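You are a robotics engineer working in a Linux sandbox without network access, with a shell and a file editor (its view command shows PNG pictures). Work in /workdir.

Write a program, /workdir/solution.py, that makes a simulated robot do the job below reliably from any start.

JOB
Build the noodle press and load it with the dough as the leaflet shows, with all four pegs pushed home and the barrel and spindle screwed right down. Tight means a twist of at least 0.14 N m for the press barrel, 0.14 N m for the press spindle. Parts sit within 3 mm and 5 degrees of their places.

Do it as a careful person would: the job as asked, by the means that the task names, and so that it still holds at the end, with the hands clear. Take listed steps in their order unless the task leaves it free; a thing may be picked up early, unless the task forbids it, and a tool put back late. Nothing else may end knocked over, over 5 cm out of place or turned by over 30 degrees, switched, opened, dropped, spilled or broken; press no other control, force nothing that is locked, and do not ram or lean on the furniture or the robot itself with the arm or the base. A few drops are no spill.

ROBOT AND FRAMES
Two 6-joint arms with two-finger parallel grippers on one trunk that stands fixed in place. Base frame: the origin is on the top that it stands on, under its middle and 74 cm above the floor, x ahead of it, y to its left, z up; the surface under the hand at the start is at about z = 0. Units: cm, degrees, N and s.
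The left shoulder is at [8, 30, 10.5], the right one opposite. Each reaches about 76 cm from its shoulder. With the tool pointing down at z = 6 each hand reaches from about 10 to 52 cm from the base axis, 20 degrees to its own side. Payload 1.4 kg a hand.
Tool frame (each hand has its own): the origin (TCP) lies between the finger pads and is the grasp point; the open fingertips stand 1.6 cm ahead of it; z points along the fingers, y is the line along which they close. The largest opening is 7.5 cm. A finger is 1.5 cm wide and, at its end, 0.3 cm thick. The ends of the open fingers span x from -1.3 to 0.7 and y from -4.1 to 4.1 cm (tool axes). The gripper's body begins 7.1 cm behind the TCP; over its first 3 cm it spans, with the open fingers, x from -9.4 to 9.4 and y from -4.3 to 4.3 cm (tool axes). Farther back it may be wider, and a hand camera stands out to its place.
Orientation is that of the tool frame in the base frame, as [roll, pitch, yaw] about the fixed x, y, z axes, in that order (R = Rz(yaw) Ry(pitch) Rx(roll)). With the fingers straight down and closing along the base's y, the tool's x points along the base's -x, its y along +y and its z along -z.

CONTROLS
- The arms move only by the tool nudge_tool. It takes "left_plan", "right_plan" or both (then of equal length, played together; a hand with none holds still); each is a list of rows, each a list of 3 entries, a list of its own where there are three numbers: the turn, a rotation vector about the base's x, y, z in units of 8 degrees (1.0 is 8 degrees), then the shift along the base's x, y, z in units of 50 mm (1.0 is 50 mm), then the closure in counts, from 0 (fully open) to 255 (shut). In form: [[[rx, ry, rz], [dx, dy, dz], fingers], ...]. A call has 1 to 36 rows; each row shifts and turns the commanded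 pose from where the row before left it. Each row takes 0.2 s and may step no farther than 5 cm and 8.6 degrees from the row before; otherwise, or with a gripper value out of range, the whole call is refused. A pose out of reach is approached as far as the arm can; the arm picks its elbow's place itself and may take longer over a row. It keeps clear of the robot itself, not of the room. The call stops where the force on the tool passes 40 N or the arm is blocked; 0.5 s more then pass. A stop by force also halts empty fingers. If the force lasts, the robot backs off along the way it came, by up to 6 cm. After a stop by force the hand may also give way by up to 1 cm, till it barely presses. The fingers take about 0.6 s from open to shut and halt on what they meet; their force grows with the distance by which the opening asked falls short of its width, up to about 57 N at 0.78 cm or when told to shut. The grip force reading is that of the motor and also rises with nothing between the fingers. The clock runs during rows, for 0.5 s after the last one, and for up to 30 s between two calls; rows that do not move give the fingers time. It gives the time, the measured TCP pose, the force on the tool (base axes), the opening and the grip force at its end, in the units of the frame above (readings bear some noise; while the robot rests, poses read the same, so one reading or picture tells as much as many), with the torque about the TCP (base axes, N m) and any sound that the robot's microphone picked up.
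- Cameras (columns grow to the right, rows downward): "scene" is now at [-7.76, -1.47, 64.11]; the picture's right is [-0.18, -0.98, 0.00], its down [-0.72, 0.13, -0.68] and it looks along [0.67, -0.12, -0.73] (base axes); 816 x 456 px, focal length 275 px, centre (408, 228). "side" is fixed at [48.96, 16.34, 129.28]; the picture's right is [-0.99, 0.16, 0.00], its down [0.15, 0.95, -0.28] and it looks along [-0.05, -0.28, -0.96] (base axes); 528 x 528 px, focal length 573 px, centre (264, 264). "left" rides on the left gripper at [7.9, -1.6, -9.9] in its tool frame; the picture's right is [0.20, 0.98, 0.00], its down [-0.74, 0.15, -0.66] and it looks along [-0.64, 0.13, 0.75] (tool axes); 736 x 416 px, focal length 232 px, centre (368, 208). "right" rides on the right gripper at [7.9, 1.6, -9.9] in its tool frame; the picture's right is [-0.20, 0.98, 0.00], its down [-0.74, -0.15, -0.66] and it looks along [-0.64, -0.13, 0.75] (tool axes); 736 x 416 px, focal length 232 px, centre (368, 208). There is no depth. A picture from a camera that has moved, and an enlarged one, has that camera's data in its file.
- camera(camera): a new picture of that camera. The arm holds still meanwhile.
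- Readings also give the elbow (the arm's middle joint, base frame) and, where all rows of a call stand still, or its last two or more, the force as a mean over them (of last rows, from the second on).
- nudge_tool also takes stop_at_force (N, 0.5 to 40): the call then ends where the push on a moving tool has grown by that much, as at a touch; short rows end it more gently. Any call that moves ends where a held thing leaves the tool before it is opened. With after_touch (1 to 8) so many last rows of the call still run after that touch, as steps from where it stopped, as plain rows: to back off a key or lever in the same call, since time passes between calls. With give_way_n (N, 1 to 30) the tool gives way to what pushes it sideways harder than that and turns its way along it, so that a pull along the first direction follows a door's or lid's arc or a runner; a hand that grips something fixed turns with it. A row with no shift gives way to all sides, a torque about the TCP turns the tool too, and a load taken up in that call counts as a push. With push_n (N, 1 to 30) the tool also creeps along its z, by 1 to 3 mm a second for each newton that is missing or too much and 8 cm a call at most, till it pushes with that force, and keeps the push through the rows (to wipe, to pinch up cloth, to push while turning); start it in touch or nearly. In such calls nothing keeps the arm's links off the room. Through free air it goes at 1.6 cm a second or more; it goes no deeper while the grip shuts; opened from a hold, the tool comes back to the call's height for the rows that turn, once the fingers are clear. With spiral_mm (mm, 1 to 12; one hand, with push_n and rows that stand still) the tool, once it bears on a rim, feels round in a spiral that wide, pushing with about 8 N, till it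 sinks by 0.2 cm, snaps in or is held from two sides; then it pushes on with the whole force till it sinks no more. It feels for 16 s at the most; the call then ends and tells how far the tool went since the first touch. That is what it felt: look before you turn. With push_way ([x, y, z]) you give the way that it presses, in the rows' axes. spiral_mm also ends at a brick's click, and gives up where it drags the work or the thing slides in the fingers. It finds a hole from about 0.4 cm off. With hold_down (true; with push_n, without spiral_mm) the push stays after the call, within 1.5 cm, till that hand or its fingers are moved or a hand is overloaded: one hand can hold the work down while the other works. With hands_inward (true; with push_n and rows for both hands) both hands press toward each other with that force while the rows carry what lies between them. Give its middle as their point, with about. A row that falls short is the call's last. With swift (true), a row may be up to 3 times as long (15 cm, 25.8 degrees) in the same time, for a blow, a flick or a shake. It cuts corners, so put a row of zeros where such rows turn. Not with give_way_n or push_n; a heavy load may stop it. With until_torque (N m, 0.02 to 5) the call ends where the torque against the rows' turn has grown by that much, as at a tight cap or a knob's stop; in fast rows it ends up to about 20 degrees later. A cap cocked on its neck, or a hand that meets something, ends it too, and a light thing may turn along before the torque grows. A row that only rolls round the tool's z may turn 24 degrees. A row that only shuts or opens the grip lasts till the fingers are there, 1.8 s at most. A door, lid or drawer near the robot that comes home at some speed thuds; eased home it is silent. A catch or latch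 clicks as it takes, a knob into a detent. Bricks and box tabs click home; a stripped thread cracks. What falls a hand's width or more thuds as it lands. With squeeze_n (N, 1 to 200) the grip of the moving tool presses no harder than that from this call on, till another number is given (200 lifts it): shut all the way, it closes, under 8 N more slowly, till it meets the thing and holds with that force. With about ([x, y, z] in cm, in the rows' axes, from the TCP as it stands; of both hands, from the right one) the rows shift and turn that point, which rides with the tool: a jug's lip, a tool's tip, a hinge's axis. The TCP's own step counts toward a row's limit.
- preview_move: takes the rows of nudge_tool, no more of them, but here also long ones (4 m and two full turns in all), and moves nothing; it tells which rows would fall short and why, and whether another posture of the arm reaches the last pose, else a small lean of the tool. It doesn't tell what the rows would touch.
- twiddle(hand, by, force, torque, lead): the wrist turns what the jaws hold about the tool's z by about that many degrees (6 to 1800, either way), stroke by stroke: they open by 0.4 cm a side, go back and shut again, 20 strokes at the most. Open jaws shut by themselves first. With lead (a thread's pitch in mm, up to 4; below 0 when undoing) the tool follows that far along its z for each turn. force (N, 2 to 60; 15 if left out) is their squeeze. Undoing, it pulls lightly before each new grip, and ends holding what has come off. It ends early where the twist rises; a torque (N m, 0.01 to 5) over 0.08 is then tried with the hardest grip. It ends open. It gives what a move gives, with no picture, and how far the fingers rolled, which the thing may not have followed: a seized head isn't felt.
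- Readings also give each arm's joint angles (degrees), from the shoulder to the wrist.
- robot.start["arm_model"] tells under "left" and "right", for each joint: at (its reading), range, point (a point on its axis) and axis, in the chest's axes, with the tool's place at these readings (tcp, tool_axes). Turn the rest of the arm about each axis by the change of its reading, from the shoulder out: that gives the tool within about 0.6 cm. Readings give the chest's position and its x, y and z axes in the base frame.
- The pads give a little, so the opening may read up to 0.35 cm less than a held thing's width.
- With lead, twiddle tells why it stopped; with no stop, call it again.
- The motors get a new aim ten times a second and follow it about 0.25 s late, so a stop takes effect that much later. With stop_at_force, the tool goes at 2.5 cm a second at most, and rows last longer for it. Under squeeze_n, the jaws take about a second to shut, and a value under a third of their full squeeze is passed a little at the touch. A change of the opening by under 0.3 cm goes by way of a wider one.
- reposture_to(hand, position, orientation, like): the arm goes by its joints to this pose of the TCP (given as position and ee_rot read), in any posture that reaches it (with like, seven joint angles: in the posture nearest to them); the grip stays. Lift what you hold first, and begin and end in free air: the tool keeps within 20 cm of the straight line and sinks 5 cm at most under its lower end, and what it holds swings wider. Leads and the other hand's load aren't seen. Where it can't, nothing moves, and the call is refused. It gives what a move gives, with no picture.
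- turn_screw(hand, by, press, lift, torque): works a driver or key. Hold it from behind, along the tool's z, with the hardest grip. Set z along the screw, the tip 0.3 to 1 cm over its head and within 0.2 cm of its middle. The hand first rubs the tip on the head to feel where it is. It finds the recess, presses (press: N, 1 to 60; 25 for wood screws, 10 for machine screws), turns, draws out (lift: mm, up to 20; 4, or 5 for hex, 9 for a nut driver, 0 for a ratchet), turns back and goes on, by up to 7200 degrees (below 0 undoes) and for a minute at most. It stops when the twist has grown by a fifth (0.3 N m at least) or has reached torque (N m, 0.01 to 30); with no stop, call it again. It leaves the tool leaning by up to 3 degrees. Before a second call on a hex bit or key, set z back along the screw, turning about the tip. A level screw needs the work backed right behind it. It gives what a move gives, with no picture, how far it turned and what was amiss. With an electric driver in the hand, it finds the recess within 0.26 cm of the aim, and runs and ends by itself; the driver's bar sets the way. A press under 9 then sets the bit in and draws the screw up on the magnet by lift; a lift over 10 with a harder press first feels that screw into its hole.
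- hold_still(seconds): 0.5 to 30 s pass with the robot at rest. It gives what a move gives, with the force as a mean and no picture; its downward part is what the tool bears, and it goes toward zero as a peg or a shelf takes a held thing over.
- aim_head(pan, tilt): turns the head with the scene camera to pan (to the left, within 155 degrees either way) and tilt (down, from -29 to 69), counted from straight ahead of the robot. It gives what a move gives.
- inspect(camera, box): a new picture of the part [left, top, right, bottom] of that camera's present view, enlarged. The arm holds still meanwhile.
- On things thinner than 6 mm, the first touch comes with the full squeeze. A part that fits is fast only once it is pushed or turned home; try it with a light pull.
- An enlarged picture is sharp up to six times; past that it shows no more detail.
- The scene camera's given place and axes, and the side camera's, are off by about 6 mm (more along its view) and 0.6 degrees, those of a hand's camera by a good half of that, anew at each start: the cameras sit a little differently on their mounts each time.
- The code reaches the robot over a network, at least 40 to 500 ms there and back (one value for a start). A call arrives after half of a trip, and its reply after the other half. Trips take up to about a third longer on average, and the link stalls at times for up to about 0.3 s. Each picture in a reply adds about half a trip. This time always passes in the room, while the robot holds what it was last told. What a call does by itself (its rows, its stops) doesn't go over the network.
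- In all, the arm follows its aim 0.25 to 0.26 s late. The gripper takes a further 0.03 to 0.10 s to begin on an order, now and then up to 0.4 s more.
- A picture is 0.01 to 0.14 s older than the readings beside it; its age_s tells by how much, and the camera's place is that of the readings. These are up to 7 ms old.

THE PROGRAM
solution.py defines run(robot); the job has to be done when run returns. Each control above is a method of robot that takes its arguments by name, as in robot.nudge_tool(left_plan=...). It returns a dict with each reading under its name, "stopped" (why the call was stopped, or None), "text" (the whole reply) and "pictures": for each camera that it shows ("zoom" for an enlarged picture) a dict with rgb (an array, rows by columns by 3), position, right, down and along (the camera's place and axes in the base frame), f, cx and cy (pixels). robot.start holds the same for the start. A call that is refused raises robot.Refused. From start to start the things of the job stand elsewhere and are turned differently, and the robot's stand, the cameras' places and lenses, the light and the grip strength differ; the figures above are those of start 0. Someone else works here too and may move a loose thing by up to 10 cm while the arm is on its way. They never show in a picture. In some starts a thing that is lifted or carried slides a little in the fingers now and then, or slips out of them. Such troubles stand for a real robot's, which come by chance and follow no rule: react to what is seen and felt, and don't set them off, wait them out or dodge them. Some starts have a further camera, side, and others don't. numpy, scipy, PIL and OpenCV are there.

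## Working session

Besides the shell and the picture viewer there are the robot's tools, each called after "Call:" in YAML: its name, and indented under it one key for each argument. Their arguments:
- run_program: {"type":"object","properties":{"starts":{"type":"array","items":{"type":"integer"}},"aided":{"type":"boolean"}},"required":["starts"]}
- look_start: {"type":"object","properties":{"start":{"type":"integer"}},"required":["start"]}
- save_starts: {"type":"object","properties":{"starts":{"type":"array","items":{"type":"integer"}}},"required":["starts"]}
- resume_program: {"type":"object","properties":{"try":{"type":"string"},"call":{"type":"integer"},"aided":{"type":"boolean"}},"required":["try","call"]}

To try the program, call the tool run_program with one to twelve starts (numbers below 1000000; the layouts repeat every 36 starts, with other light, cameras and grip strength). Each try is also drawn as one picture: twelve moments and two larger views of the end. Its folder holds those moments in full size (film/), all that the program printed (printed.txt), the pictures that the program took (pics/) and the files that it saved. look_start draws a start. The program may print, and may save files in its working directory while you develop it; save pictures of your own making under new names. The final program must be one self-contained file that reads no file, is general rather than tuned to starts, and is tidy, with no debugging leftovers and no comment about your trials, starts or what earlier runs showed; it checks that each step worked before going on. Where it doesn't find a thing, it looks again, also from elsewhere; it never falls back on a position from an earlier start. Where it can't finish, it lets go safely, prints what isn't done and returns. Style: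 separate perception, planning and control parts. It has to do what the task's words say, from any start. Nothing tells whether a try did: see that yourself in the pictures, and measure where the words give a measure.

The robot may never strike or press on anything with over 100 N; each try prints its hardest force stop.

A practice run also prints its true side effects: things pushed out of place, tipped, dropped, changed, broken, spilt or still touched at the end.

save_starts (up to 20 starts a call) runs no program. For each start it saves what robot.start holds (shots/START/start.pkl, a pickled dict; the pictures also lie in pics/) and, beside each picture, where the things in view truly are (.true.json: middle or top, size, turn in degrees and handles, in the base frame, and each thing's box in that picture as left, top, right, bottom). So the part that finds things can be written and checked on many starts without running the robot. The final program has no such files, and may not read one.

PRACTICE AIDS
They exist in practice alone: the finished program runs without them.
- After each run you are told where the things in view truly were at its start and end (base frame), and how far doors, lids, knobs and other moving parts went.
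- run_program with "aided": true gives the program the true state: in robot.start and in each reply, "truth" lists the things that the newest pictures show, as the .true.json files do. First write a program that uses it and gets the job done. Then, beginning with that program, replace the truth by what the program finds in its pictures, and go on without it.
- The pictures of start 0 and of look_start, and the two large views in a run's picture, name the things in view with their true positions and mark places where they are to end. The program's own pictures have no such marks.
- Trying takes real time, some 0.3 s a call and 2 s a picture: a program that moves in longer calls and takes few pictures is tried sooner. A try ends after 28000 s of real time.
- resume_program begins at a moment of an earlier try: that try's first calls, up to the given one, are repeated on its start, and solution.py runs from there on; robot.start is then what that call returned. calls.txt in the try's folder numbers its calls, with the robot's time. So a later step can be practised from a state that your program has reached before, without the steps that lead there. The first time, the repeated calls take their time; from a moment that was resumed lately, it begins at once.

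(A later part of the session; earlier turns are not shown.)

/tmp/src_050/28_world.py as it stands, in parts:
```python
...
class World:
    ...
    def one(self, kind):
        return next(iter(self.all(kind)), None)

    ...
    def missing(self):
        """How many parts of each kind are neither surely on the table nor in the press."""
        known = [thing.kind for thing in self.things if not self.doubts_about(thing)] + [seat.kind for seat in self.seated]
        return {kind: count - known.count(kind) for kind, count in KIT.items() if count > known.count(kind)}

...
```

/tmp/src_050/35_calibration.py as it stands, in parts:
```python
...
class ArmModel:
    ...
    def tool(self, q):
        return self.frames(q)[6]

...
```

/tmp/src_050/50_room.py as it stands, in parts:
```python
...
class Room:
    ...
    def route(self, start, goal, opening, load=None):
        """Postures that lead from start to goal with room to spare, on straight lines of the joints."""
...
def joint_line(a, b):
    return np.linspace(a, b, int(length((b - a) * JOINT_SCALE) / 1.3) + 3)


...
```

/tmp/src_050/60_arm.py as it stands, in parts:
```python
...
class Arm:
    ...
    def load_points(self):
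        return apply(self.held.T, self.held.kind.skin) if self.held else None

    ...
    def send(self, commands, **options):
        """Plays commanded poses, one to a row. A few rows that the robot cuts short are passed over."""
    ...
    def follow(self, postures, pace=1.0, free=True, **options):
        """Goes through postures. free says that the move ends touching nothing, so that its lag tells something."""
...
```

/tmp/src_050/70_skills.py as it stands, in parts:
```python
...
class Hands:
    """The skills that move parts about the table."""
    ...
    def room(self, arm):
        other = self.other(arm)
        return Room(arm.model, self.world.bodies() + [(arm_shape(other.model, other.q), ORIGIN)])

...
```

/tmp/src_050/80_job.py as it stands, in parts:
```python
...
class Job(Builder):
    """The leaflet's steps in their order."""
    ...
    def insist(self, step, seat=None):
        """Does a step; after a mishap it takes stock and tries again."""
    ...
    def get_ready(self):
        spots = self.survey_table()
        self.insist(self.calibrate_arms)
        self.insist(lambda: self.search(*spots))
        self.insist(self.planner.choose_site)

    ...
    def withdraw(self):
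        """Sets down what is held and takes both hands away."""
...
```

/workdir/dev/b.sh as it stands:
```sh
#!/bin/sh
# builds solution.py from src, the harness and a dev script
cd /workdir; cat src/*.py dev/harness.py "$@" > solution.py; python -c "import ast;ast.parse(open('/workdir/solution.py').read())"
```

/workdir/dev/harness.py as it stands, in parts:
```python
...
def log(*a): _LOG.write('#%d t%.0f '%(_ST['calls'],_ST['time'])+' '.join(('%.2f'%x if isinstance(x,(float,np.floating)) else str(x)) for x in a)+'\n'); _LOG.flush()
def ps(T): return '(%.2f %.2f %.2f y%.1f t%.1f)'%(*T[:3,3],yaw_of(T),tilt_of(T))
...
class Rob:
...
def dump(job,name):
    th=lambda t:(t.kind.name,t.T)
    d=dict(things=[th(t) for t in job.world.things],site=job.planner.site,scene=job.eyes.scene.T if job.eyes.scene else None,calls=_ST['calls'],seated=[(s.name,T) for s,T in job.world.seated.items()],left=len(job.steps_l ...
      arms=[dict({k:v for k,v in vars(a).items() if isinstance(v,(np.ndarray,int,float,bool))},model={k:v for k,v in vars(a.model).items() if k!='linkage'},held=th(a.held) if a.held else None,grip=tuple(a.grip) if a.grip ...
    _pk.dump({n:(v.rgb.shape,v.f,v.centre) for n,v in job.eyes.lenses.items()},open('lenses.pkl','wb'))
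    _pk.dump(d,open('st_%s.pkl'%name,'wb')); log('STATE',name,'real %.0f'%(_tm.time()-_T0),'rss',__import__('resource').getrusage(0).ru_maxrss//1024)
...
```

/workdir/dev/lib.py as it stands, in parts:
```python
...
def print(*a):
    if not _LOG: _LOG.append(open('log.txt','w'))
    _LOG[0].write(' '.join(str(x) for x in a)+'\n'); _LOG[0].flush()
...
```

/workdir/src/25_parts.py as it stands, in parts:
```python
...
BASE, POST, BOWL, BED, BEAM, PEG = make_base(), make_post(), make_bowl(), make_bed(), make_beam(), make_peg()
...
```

```bash
cd /workdir; sed -n 1,90p runs/051_start17/log.txt | cut -c1-230
```

```text
#87 t210 RESUMED /workdir/runs/047_start17/st_s00.pkl forced
#88 t211 TEXT ['heard: thud, thud', 'heard: thud, thud']
#88 t211    mv l free (27.81 43.94 36.18 y-149.1 t128.3) miss [-0.34 -0.23 0.61 | 0.4 -0.8 0.0] F [-1.5, 0.3, -0.8] M [0.02, 0.01, 0.01] op 2.54 
#89 t213 TEXT ['heard: thud', 'heard: thud']
#89 t213    mv l free (28.49 44.11 35.01 y-149.5 t128.1) miss [-0.01 0.06 0.42 | 0.3 -0.8 0.1] F [0.6, 1.5, 1.4] M [-0.04, 0.04, -0.01] op 2.54 
#96 t213   REVIEW missing ['post'] cpu 0.6
#96 t213   FOUND [] cpu 5.1
#97 t225    mv r free (21.08 -55.81 16.78 y49.9 t170.0) miss [0.04 0.13 -0.12 | 0.0 0.0 -0.1] F [0.1, -0.1, 0.1] M [-0.02, 0.02, 0.01] op 7.49 
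#98 t225   FOUND [] cpu 0.5
#99 t231    mv r free (9.79 -50.55 16.99 y169.6 t169.9) miss [0.14 0.06 0.04 | -0.2 -0.0 -0.5] F [0.2, -0.4, 0.1] M [0.0, 0.01, 0.0] op 7.49 
#100 t231   FOUND [] cpu 0.6
#101 t235    mv r free (29.58 -42.05 33.87 y146.5 t132.3) miss [-0.02 -0.06 -0.13 | 0.3 0.2 -0.3] F [-0.7, -0.8, -0.7] M [0.01, 0.01, 0.0] op 7.49 
#102 t239    mv l free (25.81 37.13 17.58 y-90.1 t169.1) miss [0.06 -0.03 0.57 | 1.0 -0.1 -0.0] F [0.1, -0.5, 0.8] M [-0.02, -0.03, 0.0] op 7.45 
#103 t239   FOUND [] cpu 0.1
#104 t243    mv l free (28.44 44.10 35.16 y-150.0 t128.1) miss [-0.08 0.01 0.45 | 0.5 -1.1 -0.3] F [0.4, 0.2, -0.1] M [0.02, 0.0, -0.02] op 7.45 
#105 t246    mv r free (20.92 -56.02 16.85 y119.8 t169.8) miss [-0.05 -0.13 -0.12 | -0.2 0.0 -0.2] F [0.6, -0.9, 0.5] M [0.0, 0.02, -0.01] op 7.49 
#106 t246   FOUND [] cpu 0.8
#106 t246    route 3 cpu 0.7
#107 t254    mv r free (25.74 -22.87 17.00 y-89.8 t170.1) miss [0.01 -0.00 0.08 | -0.1 -0.1 0.2] F [-0.7, -0.5, 1.6] M [0.0, -0.02, 0.03] op 7.49 
#108 t254   FOUND [] cpu 1.5
#108 t254    route 3 cpu 0.4
#109 t264    mv r free (25.75 -37.12 16.85 y89.7 t170.1) miss [-0.00 -0.03 -0.08 | 0.1 0.1 -0.3] F [-0.1, 0.2, 0.4] M [0.02, -0.02, 0.02] op 7.49 
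#110 t264   FOUND [] cpu 0.7
#111 t268    mv r free (9.74 -50.46 17.14 y30.2 t169.9) miss [-0.01 0.06 0.16 | -0.1 0.1 0.2] F [-0.2, 0.0, 0.3] M [0.03, 0.04, 0.03] op 7.49 
#112 t268   FOUND [] cpu 0.1
#112 t268    route 3 cpu 0.9
#114 t280    mv r free (21.28 -4.06 16.76 y-50.2 t170.1) miss [0.12 -0.01 -0.19 | -0.4 0.0 -0.2] F [-0.7, -1.0, -0.8] M [0.01, 0.01, -0.01] op 7.49 
#115 t280   FOUND [] cpu 0.9
#115 t280    route 3 cpu 0.7
#116 t287    mv r free (46.06 -29.92 17.17 y180.0 t169.9) miss [0.08 0.09 0.21 | 0.0 -0.1 -0.0] F [0.1, 1.0, 0.5] M [-0.04, -0.08, 0.0] op 7.49 
#117 t287   FOUND [] cpu 1.2
#118 t292    mv r free (29.71 -41.95 33.99 y146.7 t132.2) miss [0.08 0.02 -0.04 | 0.3 0.0 -0.0] F [0.3, 0.5, -0.2] M [-0.04, -0.02, 0.03] op 7.49 
#119 t295    mv l free (46.00 29.89 17.44 y-179.9 t169.5) miss [0.04 -0.14 0.42 | -0.3 -0.8 0.0] F [-3.8, 0.2, -2.4] M [0.0, -0.03, 0.0] op 7.45 
#120 t295   FOUND [] cpu 1.0
#121 t301    mv l free (22.15 43.39 17.12 y-70.3 t169.6) miss [0.01 -0.13 0.12 | 0.6 -0.3 -0.3] F [0.9, -0.2, 0.5] M [0.02, 0.01, 0.01] op 7.45 
#122 t301   FOUND [] cpu 0.1
#123 t306    mv l free (16.43 11.84 17.28 y-170.1 t170.0) miss [-0.04 0.00 0.27 | -0.2 -0.3 -0.1] F [-0.6, 1.0, -1.2] M [0.0, 0.0, 0.02] op 7.45 
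#124 t306   FOUND [] cpu 1.4
#125 t312    mv l free (28.35 44.13 34.90 y-149.3 t129.2) miss [-0.18 0.01 0.21 | -0.0 -0.1 0.3] F [0.6, -0.5, -0.4] M [-0.03, -0.01, 0.02] op 7.45 
#126 t314    mv r free (36.74 -55.75 17.01 y140.0 t169.9) miss [0.14 -0.12 0.02 | -0.2 0.1 -0.1] F [-0.6, 1.3, -0.5] M [0.0, -0.05, -0.02] op 7.49 
#127 t314   FOUND [] cpu 0.9
#127 t314    route 3 cpu 0.1
#128 t319    mv r free (25.58 -22.79 17.06 y130.2 t170.2) miss [-0.16 -0.06 0.11 | 0.0 0.2 0.2] F [0.4, -0.9, 0.1] M [0.0, 0.04, -0.02] op 7.49 
#129 t319   FOUND [] cpu 1.0
#129 t319    route 3 cpu 0.8
#130 t326    mv r free (12.94 9.32 17.03 y-99.9 t169.9) miss [-0.14 -0.04 0.01 | 0.1 0.2 0.2] F [-0.3, -1.5, -0.7] M [0.02, -0.01, -0.05] op 7.49 
#131 t326   FOUND [] cpu 1.1
#131 t326    route 3 cpu 1.6
#133 t340    mv r free (2.49 -50.50 16.85 y10.0 t169.9) miss [-0.01 0.04 -0.16 | -0.1 0.0 0.0] F [-0.8, -0.8, 0.3] M [0.02, 0.0, 0.0] op 7.49 
#134 t340   FOUND [] cpu 0.1
#134 t340 MISHAP Stuck the second post is not found move_to_seat < take_for < fit_part < do_step < insist
#135 t341    mv r free (2.39 -50.47 16.84 y10.1 t169.6) miss [-0.10 0.03 -0.00 | 0.0 0.3 0.1] F [-0.5, 0.0, 0.1] M [0.01, -0.02, 0.01] op 7.49 
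#136 t347    mv r free (29.47 -41.74 33.92 y147.0 t132.0) miss [-0.17 0.22 -0.11 | 0.1 -0.1 0.1] F [-0.5, 0.0, -0.8] M [0.03, -0.04, -0.03] op 7.49 
#143 t347   REVIEW missing ['post'] cpu 0.3
#143 t347   FOUND [] cpu 4.7
#143 t347    route 3 cpu 0.1
#144 t358    mv l free (34.71 -0.82 9.65 y167.5 t115.1) miss [0.24 -0.14 0.16 | -0.0 0.1 0.1] F [-1.1, 0.2, 0.4] M [-0.01, 0.01, 0.01] op 3.47 
#145 t358   CHECK k0145 second post q sure=0.60 sure=0.06 col=0.14 NONE
#146 t361    mv l free (34.75 -0.72 12.94 y165.9 t115.2) miss [0.00 0.14 -0.44 | 0.5 0.2 -0.2] F [-0.7, 0.7, -0.8] M [-0.04, 0.01, 0.03] op 3.47 
#147 t365    mv l free (28.43 44.26 34.55 y-150.0 t129.2) miss [-0.08 0.14 -0.13 | 0.2 -0.0 -0.1] F [-0.2, -0.7, 0.0] M [0.01, 0.0, 0.02] op 3.47 
#154 t365   REVIEW missing ['post'] cpu 0.3
#154 t365   FOUND [] cpu 4.8
#155 t377    mv r free (20.87 -55.85 16.99 y49.6 t169.9) miss [-0.16 0.08 0.08 | -0.0 0.1 -0.4] F [-0.2, 0.5, 0.6] M [0.02, 0.03, 0.02] op 7.49 
#156 t377   FOUND [] cpu 0.3
#157 t383    mv r free (9.67 -50.71 16.84 y170.0 t169.9) miss [0.07 -0.05 -0.08 | 0.1 -0.1 -0.0] F [0.3, -0.1, 0.6] M [0.01, 0.01, -0.02] op 7.49 
#158 t383   FOUND [] cpu 0.7
#159 t387    mv r free (29.64 -41.92 33.92 y146.6 t132.0) miss [0.00 0.04 -0.11 | 0.2 -0.1 -0.2] F [-0.2, 0.3, 0.2] M [-0.01, -0.01, -0.01] op 7.49 
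#160 t391    mv l free (25.79 37.16 16.90 y-90.2 t170.1) miss [0.06 0.03 -0.00 | -0.1 0.3 -0.1] F [0.2, 0.9, 0.4] M [0.01, 0.02, -0.03] op 7.45 
#161 t391   FOUND [] cpu 0.1
#162 t395    mv l free (28.58 44.28 34.76 y-149.6 t128.9) miss [0.08 0.16 0.09 | 0.1 -0.4 -0.0] F [0.3, -0.9, -0.4] M [0.03, 0.02, -0.03] op 7.45 
#163 t398    mv r free (21.08 -56.14 16.98 y120.1 t169.8) miss [0.10 -0.20 0.07 | -0.2 0.1 0.1] F [-0.9, 0.5, -0.7] M [-0.02, -0.02, 0.01] op 7.49 
#164 t398   FOUND [] cpu 0.8
#164 t398    route 3 cpu 0.8
#165 t406    mv r free (25.67 -23.11 16.72 y-89.9 t170.0) miss [-0.06 -0.23 -0.19 | 0.0 0.3 0.1] F [0.3, -0.3, -1.3] M [-0.03, 0.0, -0.03] op 7.49 
#166 t406   FOUND [] cpu 1.5
#166 t406    route 3 cpu 0.3
#167 t415    mv r free (25.74 -37.25 16.87 y90.2 t170.3) miss [0.00 -0.11 -0.03 | 0.3 0.3 0.1] F [-0.3, 0.4, -0.1] M [0.02, -0.01, 0.02] op 7.49 
#168 t415   FOUND [] cpu 0.6
#169 t419    mv r free (36.68 -55.57 17.00 y140.0 t169.7) miss [0.08 0.11 0.10 | -0.4 -0.1 -0.1] F [-1.7, 0.8, -0.2] M [0.02, 0.0, -0.01] op 7.49 
#170 t419   FOUND [] cpu 0.9
#171 t425    mv r free (11.24 -59.51 16.87 y30.4 t170.2) miss [-0.03 0.01 -0.05 | 0.1 -0.3 0.4] F [0.6, 0.1, 0.0] M [0.02, 0.02, 0.03] op 7.49 
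#172 t425   FOUND [] cpu 0.1
#172 t425    route 3 cpu 0.7
#174 t437    mv r free (20.98 -3.92 16.94 y-50.0 t169.8) miss [-0.07 0.14 0.04 | 0.2 -0.0 -0.1] F [-0.3, -1.1, -0.7] M [-0.03, -0.01, 0.02] op 7.49 
#175 t437   FOUND [] cpu 0.7
#175 t437    route 3 cpu 0.6
#176 t444    mv r free (46.05 -30.11 17.01 y180.0 t169.6) miss [0.10 -0.11 0.09 | 0.0 -0.4 -0.0] F [-0.4, -0.5, -0.5] M [-0.02, 0.02, 0.03] op 7.49 
#177 t444   FOUND [] cpu 0.9
#178 t449    mv r free (29.57 -41.63 33.94 y146.7 t132.2) miss [-0.08 0.32 -0.09 | 0.4 0.0 -0.0] F [0.3, 0.8, 0.7] M [0.0, 0.0, 0.01] op 7.49 
#179 t452    mv l free (45.78 29.98 17.29 y-179.9 t169.8) miss [-0.16 -0.01 0.38 | -0.2 -0.2 0.1] F [-1.5, -0.8, -0.2] M [0.01, 0.01, 0.01] op 7.45 
```

View /workdir/runs/051_start17/film.png

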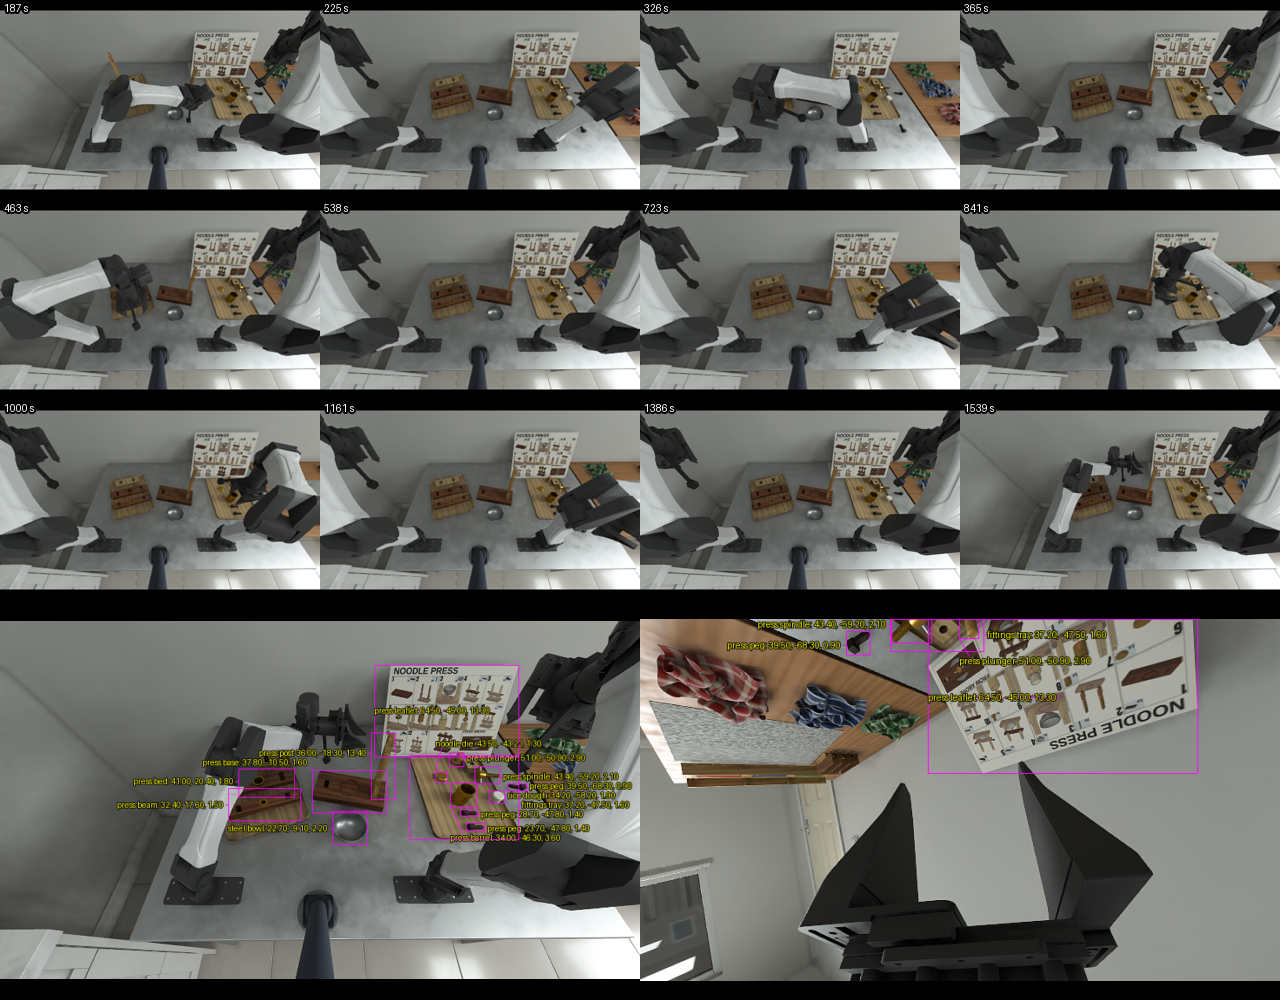

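```bash
cd /workdir && rm dev/force.txt && cat > dev/r7.py <<'EOF'
Job.TRIES=5
_START=int(_os.getcwd().split('_start')[-1].split('_')[0]); _RND=np.random.default_rng(_START+1); _LASTD=[None]
_go0=Hands.go
def _go(self,arm,goal,opening=None):
    if arm.held and arm.held.kind is POST and _LASTD[0]!=len(self.steps_left) and self.world.one(BASE) is not None and _ST.get('on'):
        _LASTD[0]=len(self.steps_left)
        way=self.room(arm).route(arm.aim,goal,arm.opening,arm.load_points())
        fine=np.concatenate([joint_line(a,b) for a,b in zip(way,way[1:])]); k=int((_RND.uniform(.02,.15) if (len(self.steps_left)+_START)%2 else _RND.uniform(.15,.9))*len(fine))+1
        arm.follow(fine[1:k+1],.7); log('INJECT drop',arm.held.kind.name,ps(arm.tool@arm.held.T))
        f=int(255*(1-min(arm.opening+.35,7.5)/7.5)); z=[[0,0,0],[0,0,0]]
        self.robot.nudge_tool(**{arm.side+'_plan':[z+[f]]*3})
        arm.follow(fine[k:k+4] if k+1<len(fine) else fine[-1:],.7); arm.send(np.array([arm.command]*4))
    _go0(self,arm,goal,opening)
Hands.go=_go
_search0=Hands.search
def _search(self,*a):
    if self.world.missing() and _ST.get('on'):
        _ST['ns']=_ST.get('ns',0)+1
        if _ST['ns']>1: raise SystemError('search again')
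    return _search0(self,*a)
Hands.search=_search
def run(robot):
    job=Job(Rob(robot))
    try:
        job.get_ready(); dump(job,'ready')
        job.insist(job.place_base); dump(job,'base'); _ST['on']=1
        for k in range(2):
            job.insist(job.do_step,job.steps_left[0]); del job.steps_left[0]; dump(job,'s%02d'%k); _ST['ns']=0
        job.withdraw(); log('DONE'); print('DONE')
    except Exception: log(_tb.format_exc()); print(_tb.format_exc()[-100:])
EOF
dev/b.sh dev/r7.py
```

```text
(no output)
```

Call:
run_program:
  starts: [36,37,38,40,43,49,53,58]

```text
start 36: the program ran to its end; ended at 271 s after 111 calls; force stops 0; side effects: np post1 is still touched; picture: runs/052_start36/film.png
truly, at the start (base frame, cm): press base middle [55.2, -8.8, 1.6], turned 91.0 degrees; press post middle [48.8, 22.8, 13.3], turned -94.0 degrees; press post middle [48.2, 13.8, 13.3], turned -94.0 degrees; steel bowl middle [46.7, -42.0, 2.7], turned -90.0 degrees; press bed middle [39.0, 19.0, 1.8], turned -94.0 degrees; noodle die middle [47.9, -24.3, 0.8], turned 87.0 degrees; rice dough middle [33.8, -54.2, 1.9], turned 6.0 degrees; press plunger middle [24.0, -25.1, 2.4], turned -163.0 degrees; press beam middle [31.8, 18.9, 1.5], turned -92.0 degrees; press peg middle [28.2, -43.5, 1.4], turned 52.0 degrees; press peg middle [24.2, -50.4, 1.4], turned 31.0 degrees; press peg middle [14.5, -35.8, 0.9], turned 85.0 degrees; press peg middle [12.8, -56.0, 0.9], turned 31.0 degrees; press barrel middle [37.9, -44.9, 3.6], turned -89.0 degrees; press spindle middle [47.7, -65.7, 3.9], turned -16.0 degrees; frame tray middle [37.5, 19.1, 1.4], turned -94.0 degrees
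truly, at the end (base frame, cm): press base middle [36.4, -8.4, 1.6], turned 78.0 degrees; press post middle [48.8, 22.8, 13.3], turned -94.0 degrees; press post middle [17.7, -17.0, 12.5], turned 155.0 degrees; steel bowl middle [46.7, -42.0, 2.7], turned -90.0 degrees; press bed middle [39.0, 19.0, 1.8], turned -94.0 degrees; noodle die middle [47.9, -24.3, 0.8], turned 87.0 degrees; rice dough middle [33.8, -54.2, 1.9], turned 6.0 degrees; press plunger middle [24.0, -25.1, 2.4], turned -163.0 degrees; press beam middle [12.8, 0.2, 1.0], turned -100.0 degrees; press peg middle [28.2, -43.5, 1.4], turned 52.0 degrees; press peg middle [24.2, -50.4, 1.4], turned 31.0 degrees; press peg middle [14.5, -35.8, 0.9], turned 85.0 degrees; press peg middle [12.8, -56.0, 0.9], turned 31.0 degrees; press barrel middle [37.9, -44.9, 3.6], turned -89.0 degrees; press spindle middle [47.7, -65.7, 3.9], turned -16.0 degrees; fittings tray middle [37.2, -47.5, 1.6], turned -90.0 degrees
tuck: stopped in row 8 (left hand): the arm was blocked; the commanded pose is now the measured one

start 37: the program ran to its end; ended at 456 s after 228 calls; force stops 0; side effects: none; picture: runs/052_start37/film.png
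truly, at the start (base frame, cm): press base middle [17.2, 13.3, 1.6], turned 174.0 degrees; press post middle [53.9, 57.1, 13.3], turned -88.0 degrees; press post middle [54.2, 48.1, 13.3], turned -88.0 degrees; steel bowl middle [52.0, 23.6, 2.2], turned 31.0 degrees; press bed middle [44.6, 52.3, 1.8], turned -88.0 degrees; noodle die middle [46.7, -37.9, 0.8], turned -79.0 degrees; rice dough middle [32.9, -24.2, 1.9], turned 102.0 degrees; press plunger middle [47.0, -11.1, 2.9], turned -157.0 degrees; press beam middle [31.9, 51.5, 1.5], turned -78.0 degrees; press peg middle [28.7, -17.8, 1.4], turned -90.0 degrees; press peg middle [28.7, -23.7, 1.4], turned 90.0 degrees; press peg middle [12.3, -10.3, 0.9], turned -156.0 degrees; press peg middle [10.2, -16.3, 0.9], turned 82.0 degrees; press barrel middle [37.3, -16.2, 3.6], turned -178.0 degrees; press spindle middle [44.7, -25.9, 4.4], turned -94.0 degrees; fittings tray middle [37.2, -17.5, 1.6], turned -90.0 degrees
truly, at the end (base frame, cm): press base middle [32.6, 10.9, 1.6], turned 105.0 degrees; press post middle [57.8, 53.5, 4.4], turned -109.0 degrees; press post middle [34.6, 3.1, 13.4], turned -75.0 degrees; steel bowl middle [52.0, 23.6, 2.2], turned 31.0 degrees; press bed middle [44.6, 52.3, 1.8], turned -88.0 degrees; noodle die middle [46.7, -37.9, 0.8], turned -79.0 degrees; rice dough middle [32.9, -24.2, 1.9], turned 102.0 degrees; press plunger middle [47.0, -11.1, 2.9], turned -157.0 degrees; press beam middle [31.9, 51.5, 1.5], turned -78.0 degrees; press peg middle [28.7, -17.8, 1.4], turned -90.0 degrees; press peg middle [28.7, -23.7, 1.4], turned 90.0 degrees; press peg middle [12.3, -10.3, 0.9], turned -156.0 degrees; press peg middle [10.2, -16.3, 0.9], turned 82.0 degrees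; press barrel middle [37.3, -16.2, 3.6], turned -178.0 degrees; press spindle middle [44.7, -25.9, 4.4], turned -94.0 degrees; frame tray middle [43.1, 52.3, 1.4], turned -88.0 degrees

    raise Stuck(str(trouble))
<run_path>.Stuck: no arm can take the post and bring it to its place

start 38: the program ran to its end; ended at 198 s after 74 calls; force stops 0; side effects: np post1 is still touched; picture: runs/052_start38/film.png
truly, at the start (base frame, cm): press base middle [38.5, -13.6, 1.6], turned -93.0 degrees; press post middle [48.6, 24.2, 13.3], turned -91.0 degrees; press post middle [48.5, 15.2, 13.3], turned -91.0 degrees; steel bowl middle [47.7, -39.9, 2.7], turned 93.0 degrees; press bed middle [53.5, -3.7, 1.3], turned -111.0 degrees; noodle die middle [24.7, -18.6, 0.8], turned 81.0 degrees; rice dough middle [35.7, -56.0, 1.9], turned -90.0 degrees; press plunger middle [20.1, -27.3, 2.4], turned -151.0 degrees; press beam middle [33.6, 19.1, 1.5], turned -46.0 degrees; press peg middle [28.7, -47.8, 1.4], turned -90.0 degrees; press peg middle [32.0, -67.1, 0.9], turned 41.0 degrees; press peg middle [18.3, -53.2, 0.9], turned 116.0 degrees; press peg middle [2.8, -50.1, 0.9], turned -172.0 degrees; press barrel middle [37.4, -49.9, 3.6], turned 71.0 degrees; press spindle middle [40.6, -66.2, 3.9], turned 36.0 degrees; frame tray middle [37.5, 19.8, 1.4], turned -91.0 degrees
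truly, at the end (base frame, cm): press base middle [37.2, -8.6, 1.6], turned -99.0 degrees; press post middle [48.6, 25.3, 13.3], turned -91.0 degrees; press post middle [28.5, -13.6, 11.2], turned 178.0 degrees; steel bowl middle [47.7, -39.9, 2.7], turned 93.0 degrees; press bed middle [53.5, -3.7, 1.3], turned -111.0 degrees; noodle die middle [24.7, -18.6, 0.8], turned 81.0 degrees; rice dough middle [35.7, -56.0, 1.9], turned -90.0 degrees; press plunger middle [20.1, -27.3, 2.4], turned -151.0 degrees; press beam middle [33.6, 20.2, 1.5], turned -46.0 degrees; press peg middle [28.7, -47.8, 1.4], turned -90.0 degrees; press peg middle [32.0, -67.1, 0.9], turned 41.0 degrees; press peg middle [18.3, -53.2, 0.9], turned 116.0 degrees; press peg middle [2.8, -50.1, 0.9], turned -172.0 degrees; press barrel middle [37.4, -49.9, 3.6], turned 71.0 degrees; press spindle middle [40.6, -66.2, 3.9], turned 36.0 degrees; fittings tray middle [37.2, -47.5, 1.6], turned -90.0 degrees
8, in insist
    raise Stuck(str(trouble))
<run_path>.Stuck: there is no place to set the post down

start 40: the program ran to its end; ended at 455 s after 220 calls; force stops 0; side effects: none; picture: runs/052_start40/film.png
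truly, at the start (base frame, cm): press base middle [53.3, 17.3, 1.6], turned -162.0 degrees; press post middle [48.8, 48.6, 13.3], turned -92.0 degrees; press post middle [48.6, 39.6, 13.3], turned -92.0 degrees; steel bowl middle [24.0, 1.1, 2.2], turned -81.0 degrees; press bed middle [26.7, 20.9, 1.3], turned 180.0 degrees; noodle die middle [8.6, -7.6, 0.8], turned 124.0 degrees; rice dough middle [29.4, -43.2, 1.4], turned -40.0 degrees; press plunger middle [41.4, -40.4, 2.4], turned -23.0 degrees; press beam middle [25.3, 45.3, 1.5], turned 81.0 degrees; press peg middle [25.6, -22.6, 1.4], turned 88.0 degrees; press peg middle [25.1, -29.7, 1.4], turned -65.0 degrees; press peg middle [23.7, -16.9, 1.4], turned 31.0 degrees; press peg middle [5.2, -16.1, 0.9], turned -92.0 degrees; press barrel middle [30.7, -22.5, 3.6], turned -90.0 degrees; press spindle middle [41.7, -27.1, 4.4], turned -136.0 degrees; fittings tray middle [32.2, -22.5, 1.6], turned -90.0 degrees
truly, at the end (base frame, cm): press base middle [36.5, 5.4, 1.6], turned -74.0 degrees; press post middle [34.3, 13.0, 13.4], turned 107.0 degrees; press post middle [38.8, -2.4, 13.4], turned -74.0 degrees; steel bowl middle [16.3, -0.2, 2.2], turned -63.0 degrees; press bed middle [6.7, 52.2, 1.3], turned -40.0 degrees; noodle die middle [8.6, -7.6, 0.8], turned 124.0 degrees; rice dough middle [29.4, -43.2, 1.4], turned -40.0 degrees; press plunger middle [41.4, -40.4, 2.4], turned -23.0 degrees; press beam middle [25.3, 45.3, 1.5], turned 81.0 degrees; press peg middle [25.6, -22.6, 1.4], turned 88.0 degrees; press peg middle [25.1, -29.7, 1.4], turned -65.0 degrees; press peg middle [23.7, -16.9, 1.4], turned 31.0 degrees; press peg middle [5.2, -16.1, 0.9], turned -92.0 degrees; press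 barrel middle [30.7, -22.5, 3.6], turned -90.0 degrees; press spindle middle [41.7, -27.1, 4.4], turned -136.0 degrees; frame tray middle [37.7, 44.4, 1.4], turned -92.0 degrees
DONE

start 43: the program ran to its end; ended at 628 s after 309 calls; force stops 0; side effects: none; picture: runs/052_start43/film.png
truly, at the start (base frame, cm): press base middle [33.9, 15.8, 1.6], turned 89.0 degrees; press post middle [48.9, 63.2, 13.3], turned -85.0 degrees; press post middle [49.7, 54.2, 13.3], turned -85.0 degrees; steel bowl middle [41.7, -7.0, 2.7], turned -90.0 degrees; press bed middle [39.8, 58.0, 1.8], turned -85.0 degrees; noodle die middle [28.9, -27.5, 0.8], turned -33.0 degrees; rice dough middle [30.7, -21.0, 1.9], turned -90.0 degrees; press plunger middle [45.4, 16.7, 2.4], turned 103.0 degrees; press beam middle [32.3, 33.7, 1.0], turned -4.0 degrees; press peg middle [26.5, -4.3, 1.4], turned 33.0 degrees; press peg middle [23.7, -18.7, 1.4], turned 90.0 degrees; press peg middle [19.9, -7.2, 1.4], turned 171.0 degrees; press peg middle [18.1, -21.0, 1.4], turned 128.0 degrees; press barrel middle [37.3, -16.4, 3.6], turned 168.0 degrees; press spindle middle [41.7, -26.2, 3.9], turned 133.0 degrees; fittings tray middle [32.2, -12.5, 1.6], turned -90.0 degrees
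truly, at the end (base frame, cm): press base middle [33.2, 14.3, 1.6], turned 109.0 degrees; press post middle [49.9, 11.0, 2.5], turned -41.0 degrees; press post middle [35.8, 6.7, 13.4], turned -71.0 degrees; steel bowl middle [41.7, -7.0, 2.7], turned -90.0 degrees; press bed middle [39.8, 58.0, 1.8], turned -85.0 degrees; noodle die middle [28.9, -27.5, 0.8], turned -33.0 degrees; rice dough middle [30.7, -21.0, 1.9], turned -90.0 degrees; press plunger middle [45.4, 16.7, 2.4], turned 103.0 degrees; press beam middle [32.2, 34.1, 1.0], turned -1.0 degrees; press peg middle [26.5, -4.3, 1.4], turned 33.0 degrees; press peg middle [23.7, -18.7, 1.4], turned 90.0 degrees; press peg middle [19.9, -7.2, 1.4], turned 171.0 degrees; press peg middle [18.1, -21.0, 1.4], turned 128.0 degrees; press barrel middle [37.3, -16.4, 3.6], turned 168.0 degrees; press spindle middle [41.7, -26.2, 3.9], turned 133.0 degrees; press leaflet middle [59.5, -10.1, 13.3], turned -90.0 degrees

    raise Stuck(str(trouble))
<run_path>.Stuck: no arm can take the post and bring it to its place

start 49: the program ran to its end; ended at 197 s after 95 calls; force stops 0; side effects: np post1 is still touched; picture: runs/052_start49/film.png
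truly, at the start (base frame, cm): press base middle [35.8, -9.7, 1.6], turned 164.0 degrees; press post middle [47.5, 25.6, 13.3], turned -91.0 degrees; press post middle [47.4, 16.6, 13.3], turned -91.0 degrees; steel bowl middle [27.1, -27.3, 2.2], turned -56.0 degrees; press bed middle [38.0, 21.2, 1.8], turned -91.0 degrees; noodle die middle [45.5, -23.5, 0.8], turned 179.0 degrees; rice dough middle [34.2, -65.4, 1.4], turned 11.0 degrees; press plunger middle [44.2, -30.7, 2.4], turned 179.0 degrees; press beam middle [29.0, 21.3, 1.5], turned -91.0 degrees; press peg middle [29.7, -51.3, 1.4], turned 34.0 degrees; press peg middle [29.9, -58.1, 1.4], turned 145.0 degrees; press peg middle [10.1, -44.9, 0.9], turned -37.0 degrees; press peg middle [15.0, -63.8, 0.9], turned 121.0 degrees; press barrel middle [35.7, -47.5, 3.6], turned -90.0 degrees; press spindle middle [48.6, -66.9, 3.9], turned 114.0 degrees; frame tray middle [36.5, 21.2, 1.4], turned -91.0 degrees
truly, at the end (base frame, cm): press base middle [39.2, -11.1, 1.6], turned 82.0 degrees; press post middle [47.5, 25.6, 13.3], turned -91.0 degrees; press post middle [59.2, -15.0, 12.8], turned -145.0 degrees; steel bowl middle [27.1, -27.3, 2.2], turned -56.0 degrees; press bed middle [38.0, 21.2, 1.8], turned -91.0 degrees; noodle die middle [45.5, -23.5, 0.8], turned 179.0 degrees; rice dough middle [34.2, -65.4, 1.4], turned 11.0 degrees; press plunger middle [44.2, -30.7, 2.4], turned 179.0 degrees; press beam middle [29.0, 21.3, 1.5], turned -91.0 degrees; press peg middle [29.7, -51.3, 1.4], turned 34.0 degrees; press peg middle [29.9, -58.1, 1.4], turned 145.0 degrees; press peg middle [10.1, -44.9, 0.9], turned -37.0 degrees; press peg middle [15.0, -63.8, 0.9], turned 121.0 degrees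; press barrel middle [35.7, -47.5, 3.6], turned -90.0 degrees; press spindle middle [48.6, -66.9, 3.9], turned 114.0 degrees; press leaflet middle [64.5, -45.0, 13.3], turned -90.0 degrees
tuck: stopped in row 6 (left hand): the arm was blocked; the commanded pose is now the measured one

start 53: the program ran to its end; ended at 196 s after 79 calls; force stops 0; side effects: np post1 is still touched; picture: runs/052_start53/film.png
truly, at the start (base frame, cm): press base middle [58.5, -12.7, 1.6], turned 15.0 degrees; press post middle [48.6, 27.6, 13.3], turned -72.0 degrees; press post middle [51.4, 19.0, 13.3], turned -72.0 degrees; steel bowl middle [22.7, -9.1, 2.2], turned -145.0 degrees; press bed middle [41.0, 20.4, 1.8], turned -72.0 degrees; noodle die middle [43.5, -43.2, 1.3], turned 116.0 degrees; rice dough middle [34.2, -58.2, 1.9], turned 151.0 degrees; press plunger middle [51.0, -50.9, 2.9], turned -85.0 degrees; press beam middle [32.4, 17.6, 1.5], turned -72.0 degrees; press peg middle [28.7, -47.8, 1.4], turned -90.0 degrees; press peg middle [39.5, -68.3, 0.9], turned 73.0 degrees; press peg middle [23.7, -47.8, 1.4], turned -90.0 degrees; press peg middle [14.5, -58.2, 0.9], turned -4.0 degrees; press barrel middle [34.0, -46.3, 3.6], turned -156.0 degrees; press spindle middle [43.4, -59.2, 2.1], turned 176.0 degrees; frame tray middle [39.6, 19.9, 1.4], turned -72.0 degrees
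truly, at the end (base frame, cm): press base middle [36.8, -10.3, 1.6], turned 77.0 degrees; press post middle [48.6, 27.6, 13.3], turned -72.0 degrees; press post middle [32.4, -17.7, 18.8], turned -103.0 degrees; steel bowl middle [22.7, -9.1, 2.2], turned -145.0 degrees; press bed middle [41.0, 20.4, 1.8], turned -72.0 degrees; noodle die middle [43.5, -43.2, 1.3], turned 116.0 degrees; rice dough middle [34.2, -58.2, 1.9], turned 151.0 degrees; press plunger middle [51.0, -50.9, 2.9], turned -85.0 degrees; press beam middle [32.4, 17.6, 1.5], turned -72.0 degrees; press peg middle [28.7, -47.8, 1.4], turned -90.0 degrees; press peg middle [39.5, -68.3, 0.9], turned 73.0 degrees; press peg middle [23.7, -47.8, 1.4], turned -90.0 degrees; press peg middle [14.5, -58.2, 0.9], turned -4.0 degrees; press barrel middle [34.0, -46.3, 3.6], turned -156.0 degrees; press spindle middle [43.4, -59.2, 2.1], turned 176.0 degrees; fittings tray middle [37.2, -47.5, 1.6], turned -90.0 degrees
8, in insist
    raise Stuck(str(trouble))
<run_path>.Stuck: there is no place to set the post down

start 58: the program ran to its end; ended at 441 s after 199 calls; force stops 0; side effects: none; picture: runs/052_start58/film.png
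truly, at the start (base frame, cm): press base middle [40.9, 12.6, 1.6], turned 123.0 degrees; press post middle [48.3, 53.6, 13.3], turned -97.0 degrees; press post middle [47.1, 44.7, 13.3], turned -97.0 degrees; steel bowl middle [40.6, -11.0, 2.7], turned -84.0 degrees; press bed middle [38.3, 50.4, 1.8], turned -97.0 degrees; noodle die middle [12.7, -8.6, 0.8], turned -55.0 degrees; rice dough middle [42.6, -37.4, 1.4], turned 10.0 degrees; press plunger middle [20.0, 14.6, 2.4], turned -47.0 degrees; press beam middle [29.2, 30.9, 1.0], turned -8.0 degrees; press peg middle [28.7, -17.8, 1.4], turned -90.0 degrees; press peg middle [28.7, -23.7, 1.4], turned 90.0 degrees; press peg middle [23.5, -19.6, 1.4], turned 133.0 degrees; press peg middle [24.5, -28.6, 1.4], turned 175.0 degrees; press barrel middle [34.6, -20.9, 3.6], turned 22.0 degrees; press spindle middle [47.1, -27.9, 4.4], turned 144.0 degrees; fittings tray middle [37.2, -17.5, 1.6], turned -90.0 degrees
truly, at the end (base frame, cm): press base middle [32.7, 10.7, 1.6], turned 104.0 degrees; press post middle [34.6, 2.9, 13.4], turned -76.0 degrees; press post middle [30.7, 18.4, 13.4], turned 104.0 degrees; steel bowl middle [40.6, -11.0, 2.7], turned -84.0 degrees; press bed middle [38.3, 50.4, 1.8], turned -97.0 degrees; noodle die middle [12.7, -8.6, 0.8], turned -55.0 degrees; rice dough middle [42.6, -37.4, 1.4], turned 10.0 degrees; press plunger middle [20.0, 14.6, 2.4], turned -47.0 degrees; press beam middle [29.2, 30.9, 1.0], turned -8.0 degrees; press peg middle [28.7, -17.8, 1.4], turned -90.0 degrees; press peg middle [28.7, -23.7, 1.4], turned 90.0 degrees; press peg middle [23.5, -19.6, 1.4], turned 133.0 degrees; press peg middle [24.5, -28.6, 1.4], turned 175.0 degrees; press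 barrel middle [34.6, -20.9, 3.6], turned 22.0 degrees; press spindle middle [47.1, -27.9, 4.4], turned 144.0 degrees; frame tray middle [36.8, 50.6, 1.4], turned -97.0 degrees
DONE
```

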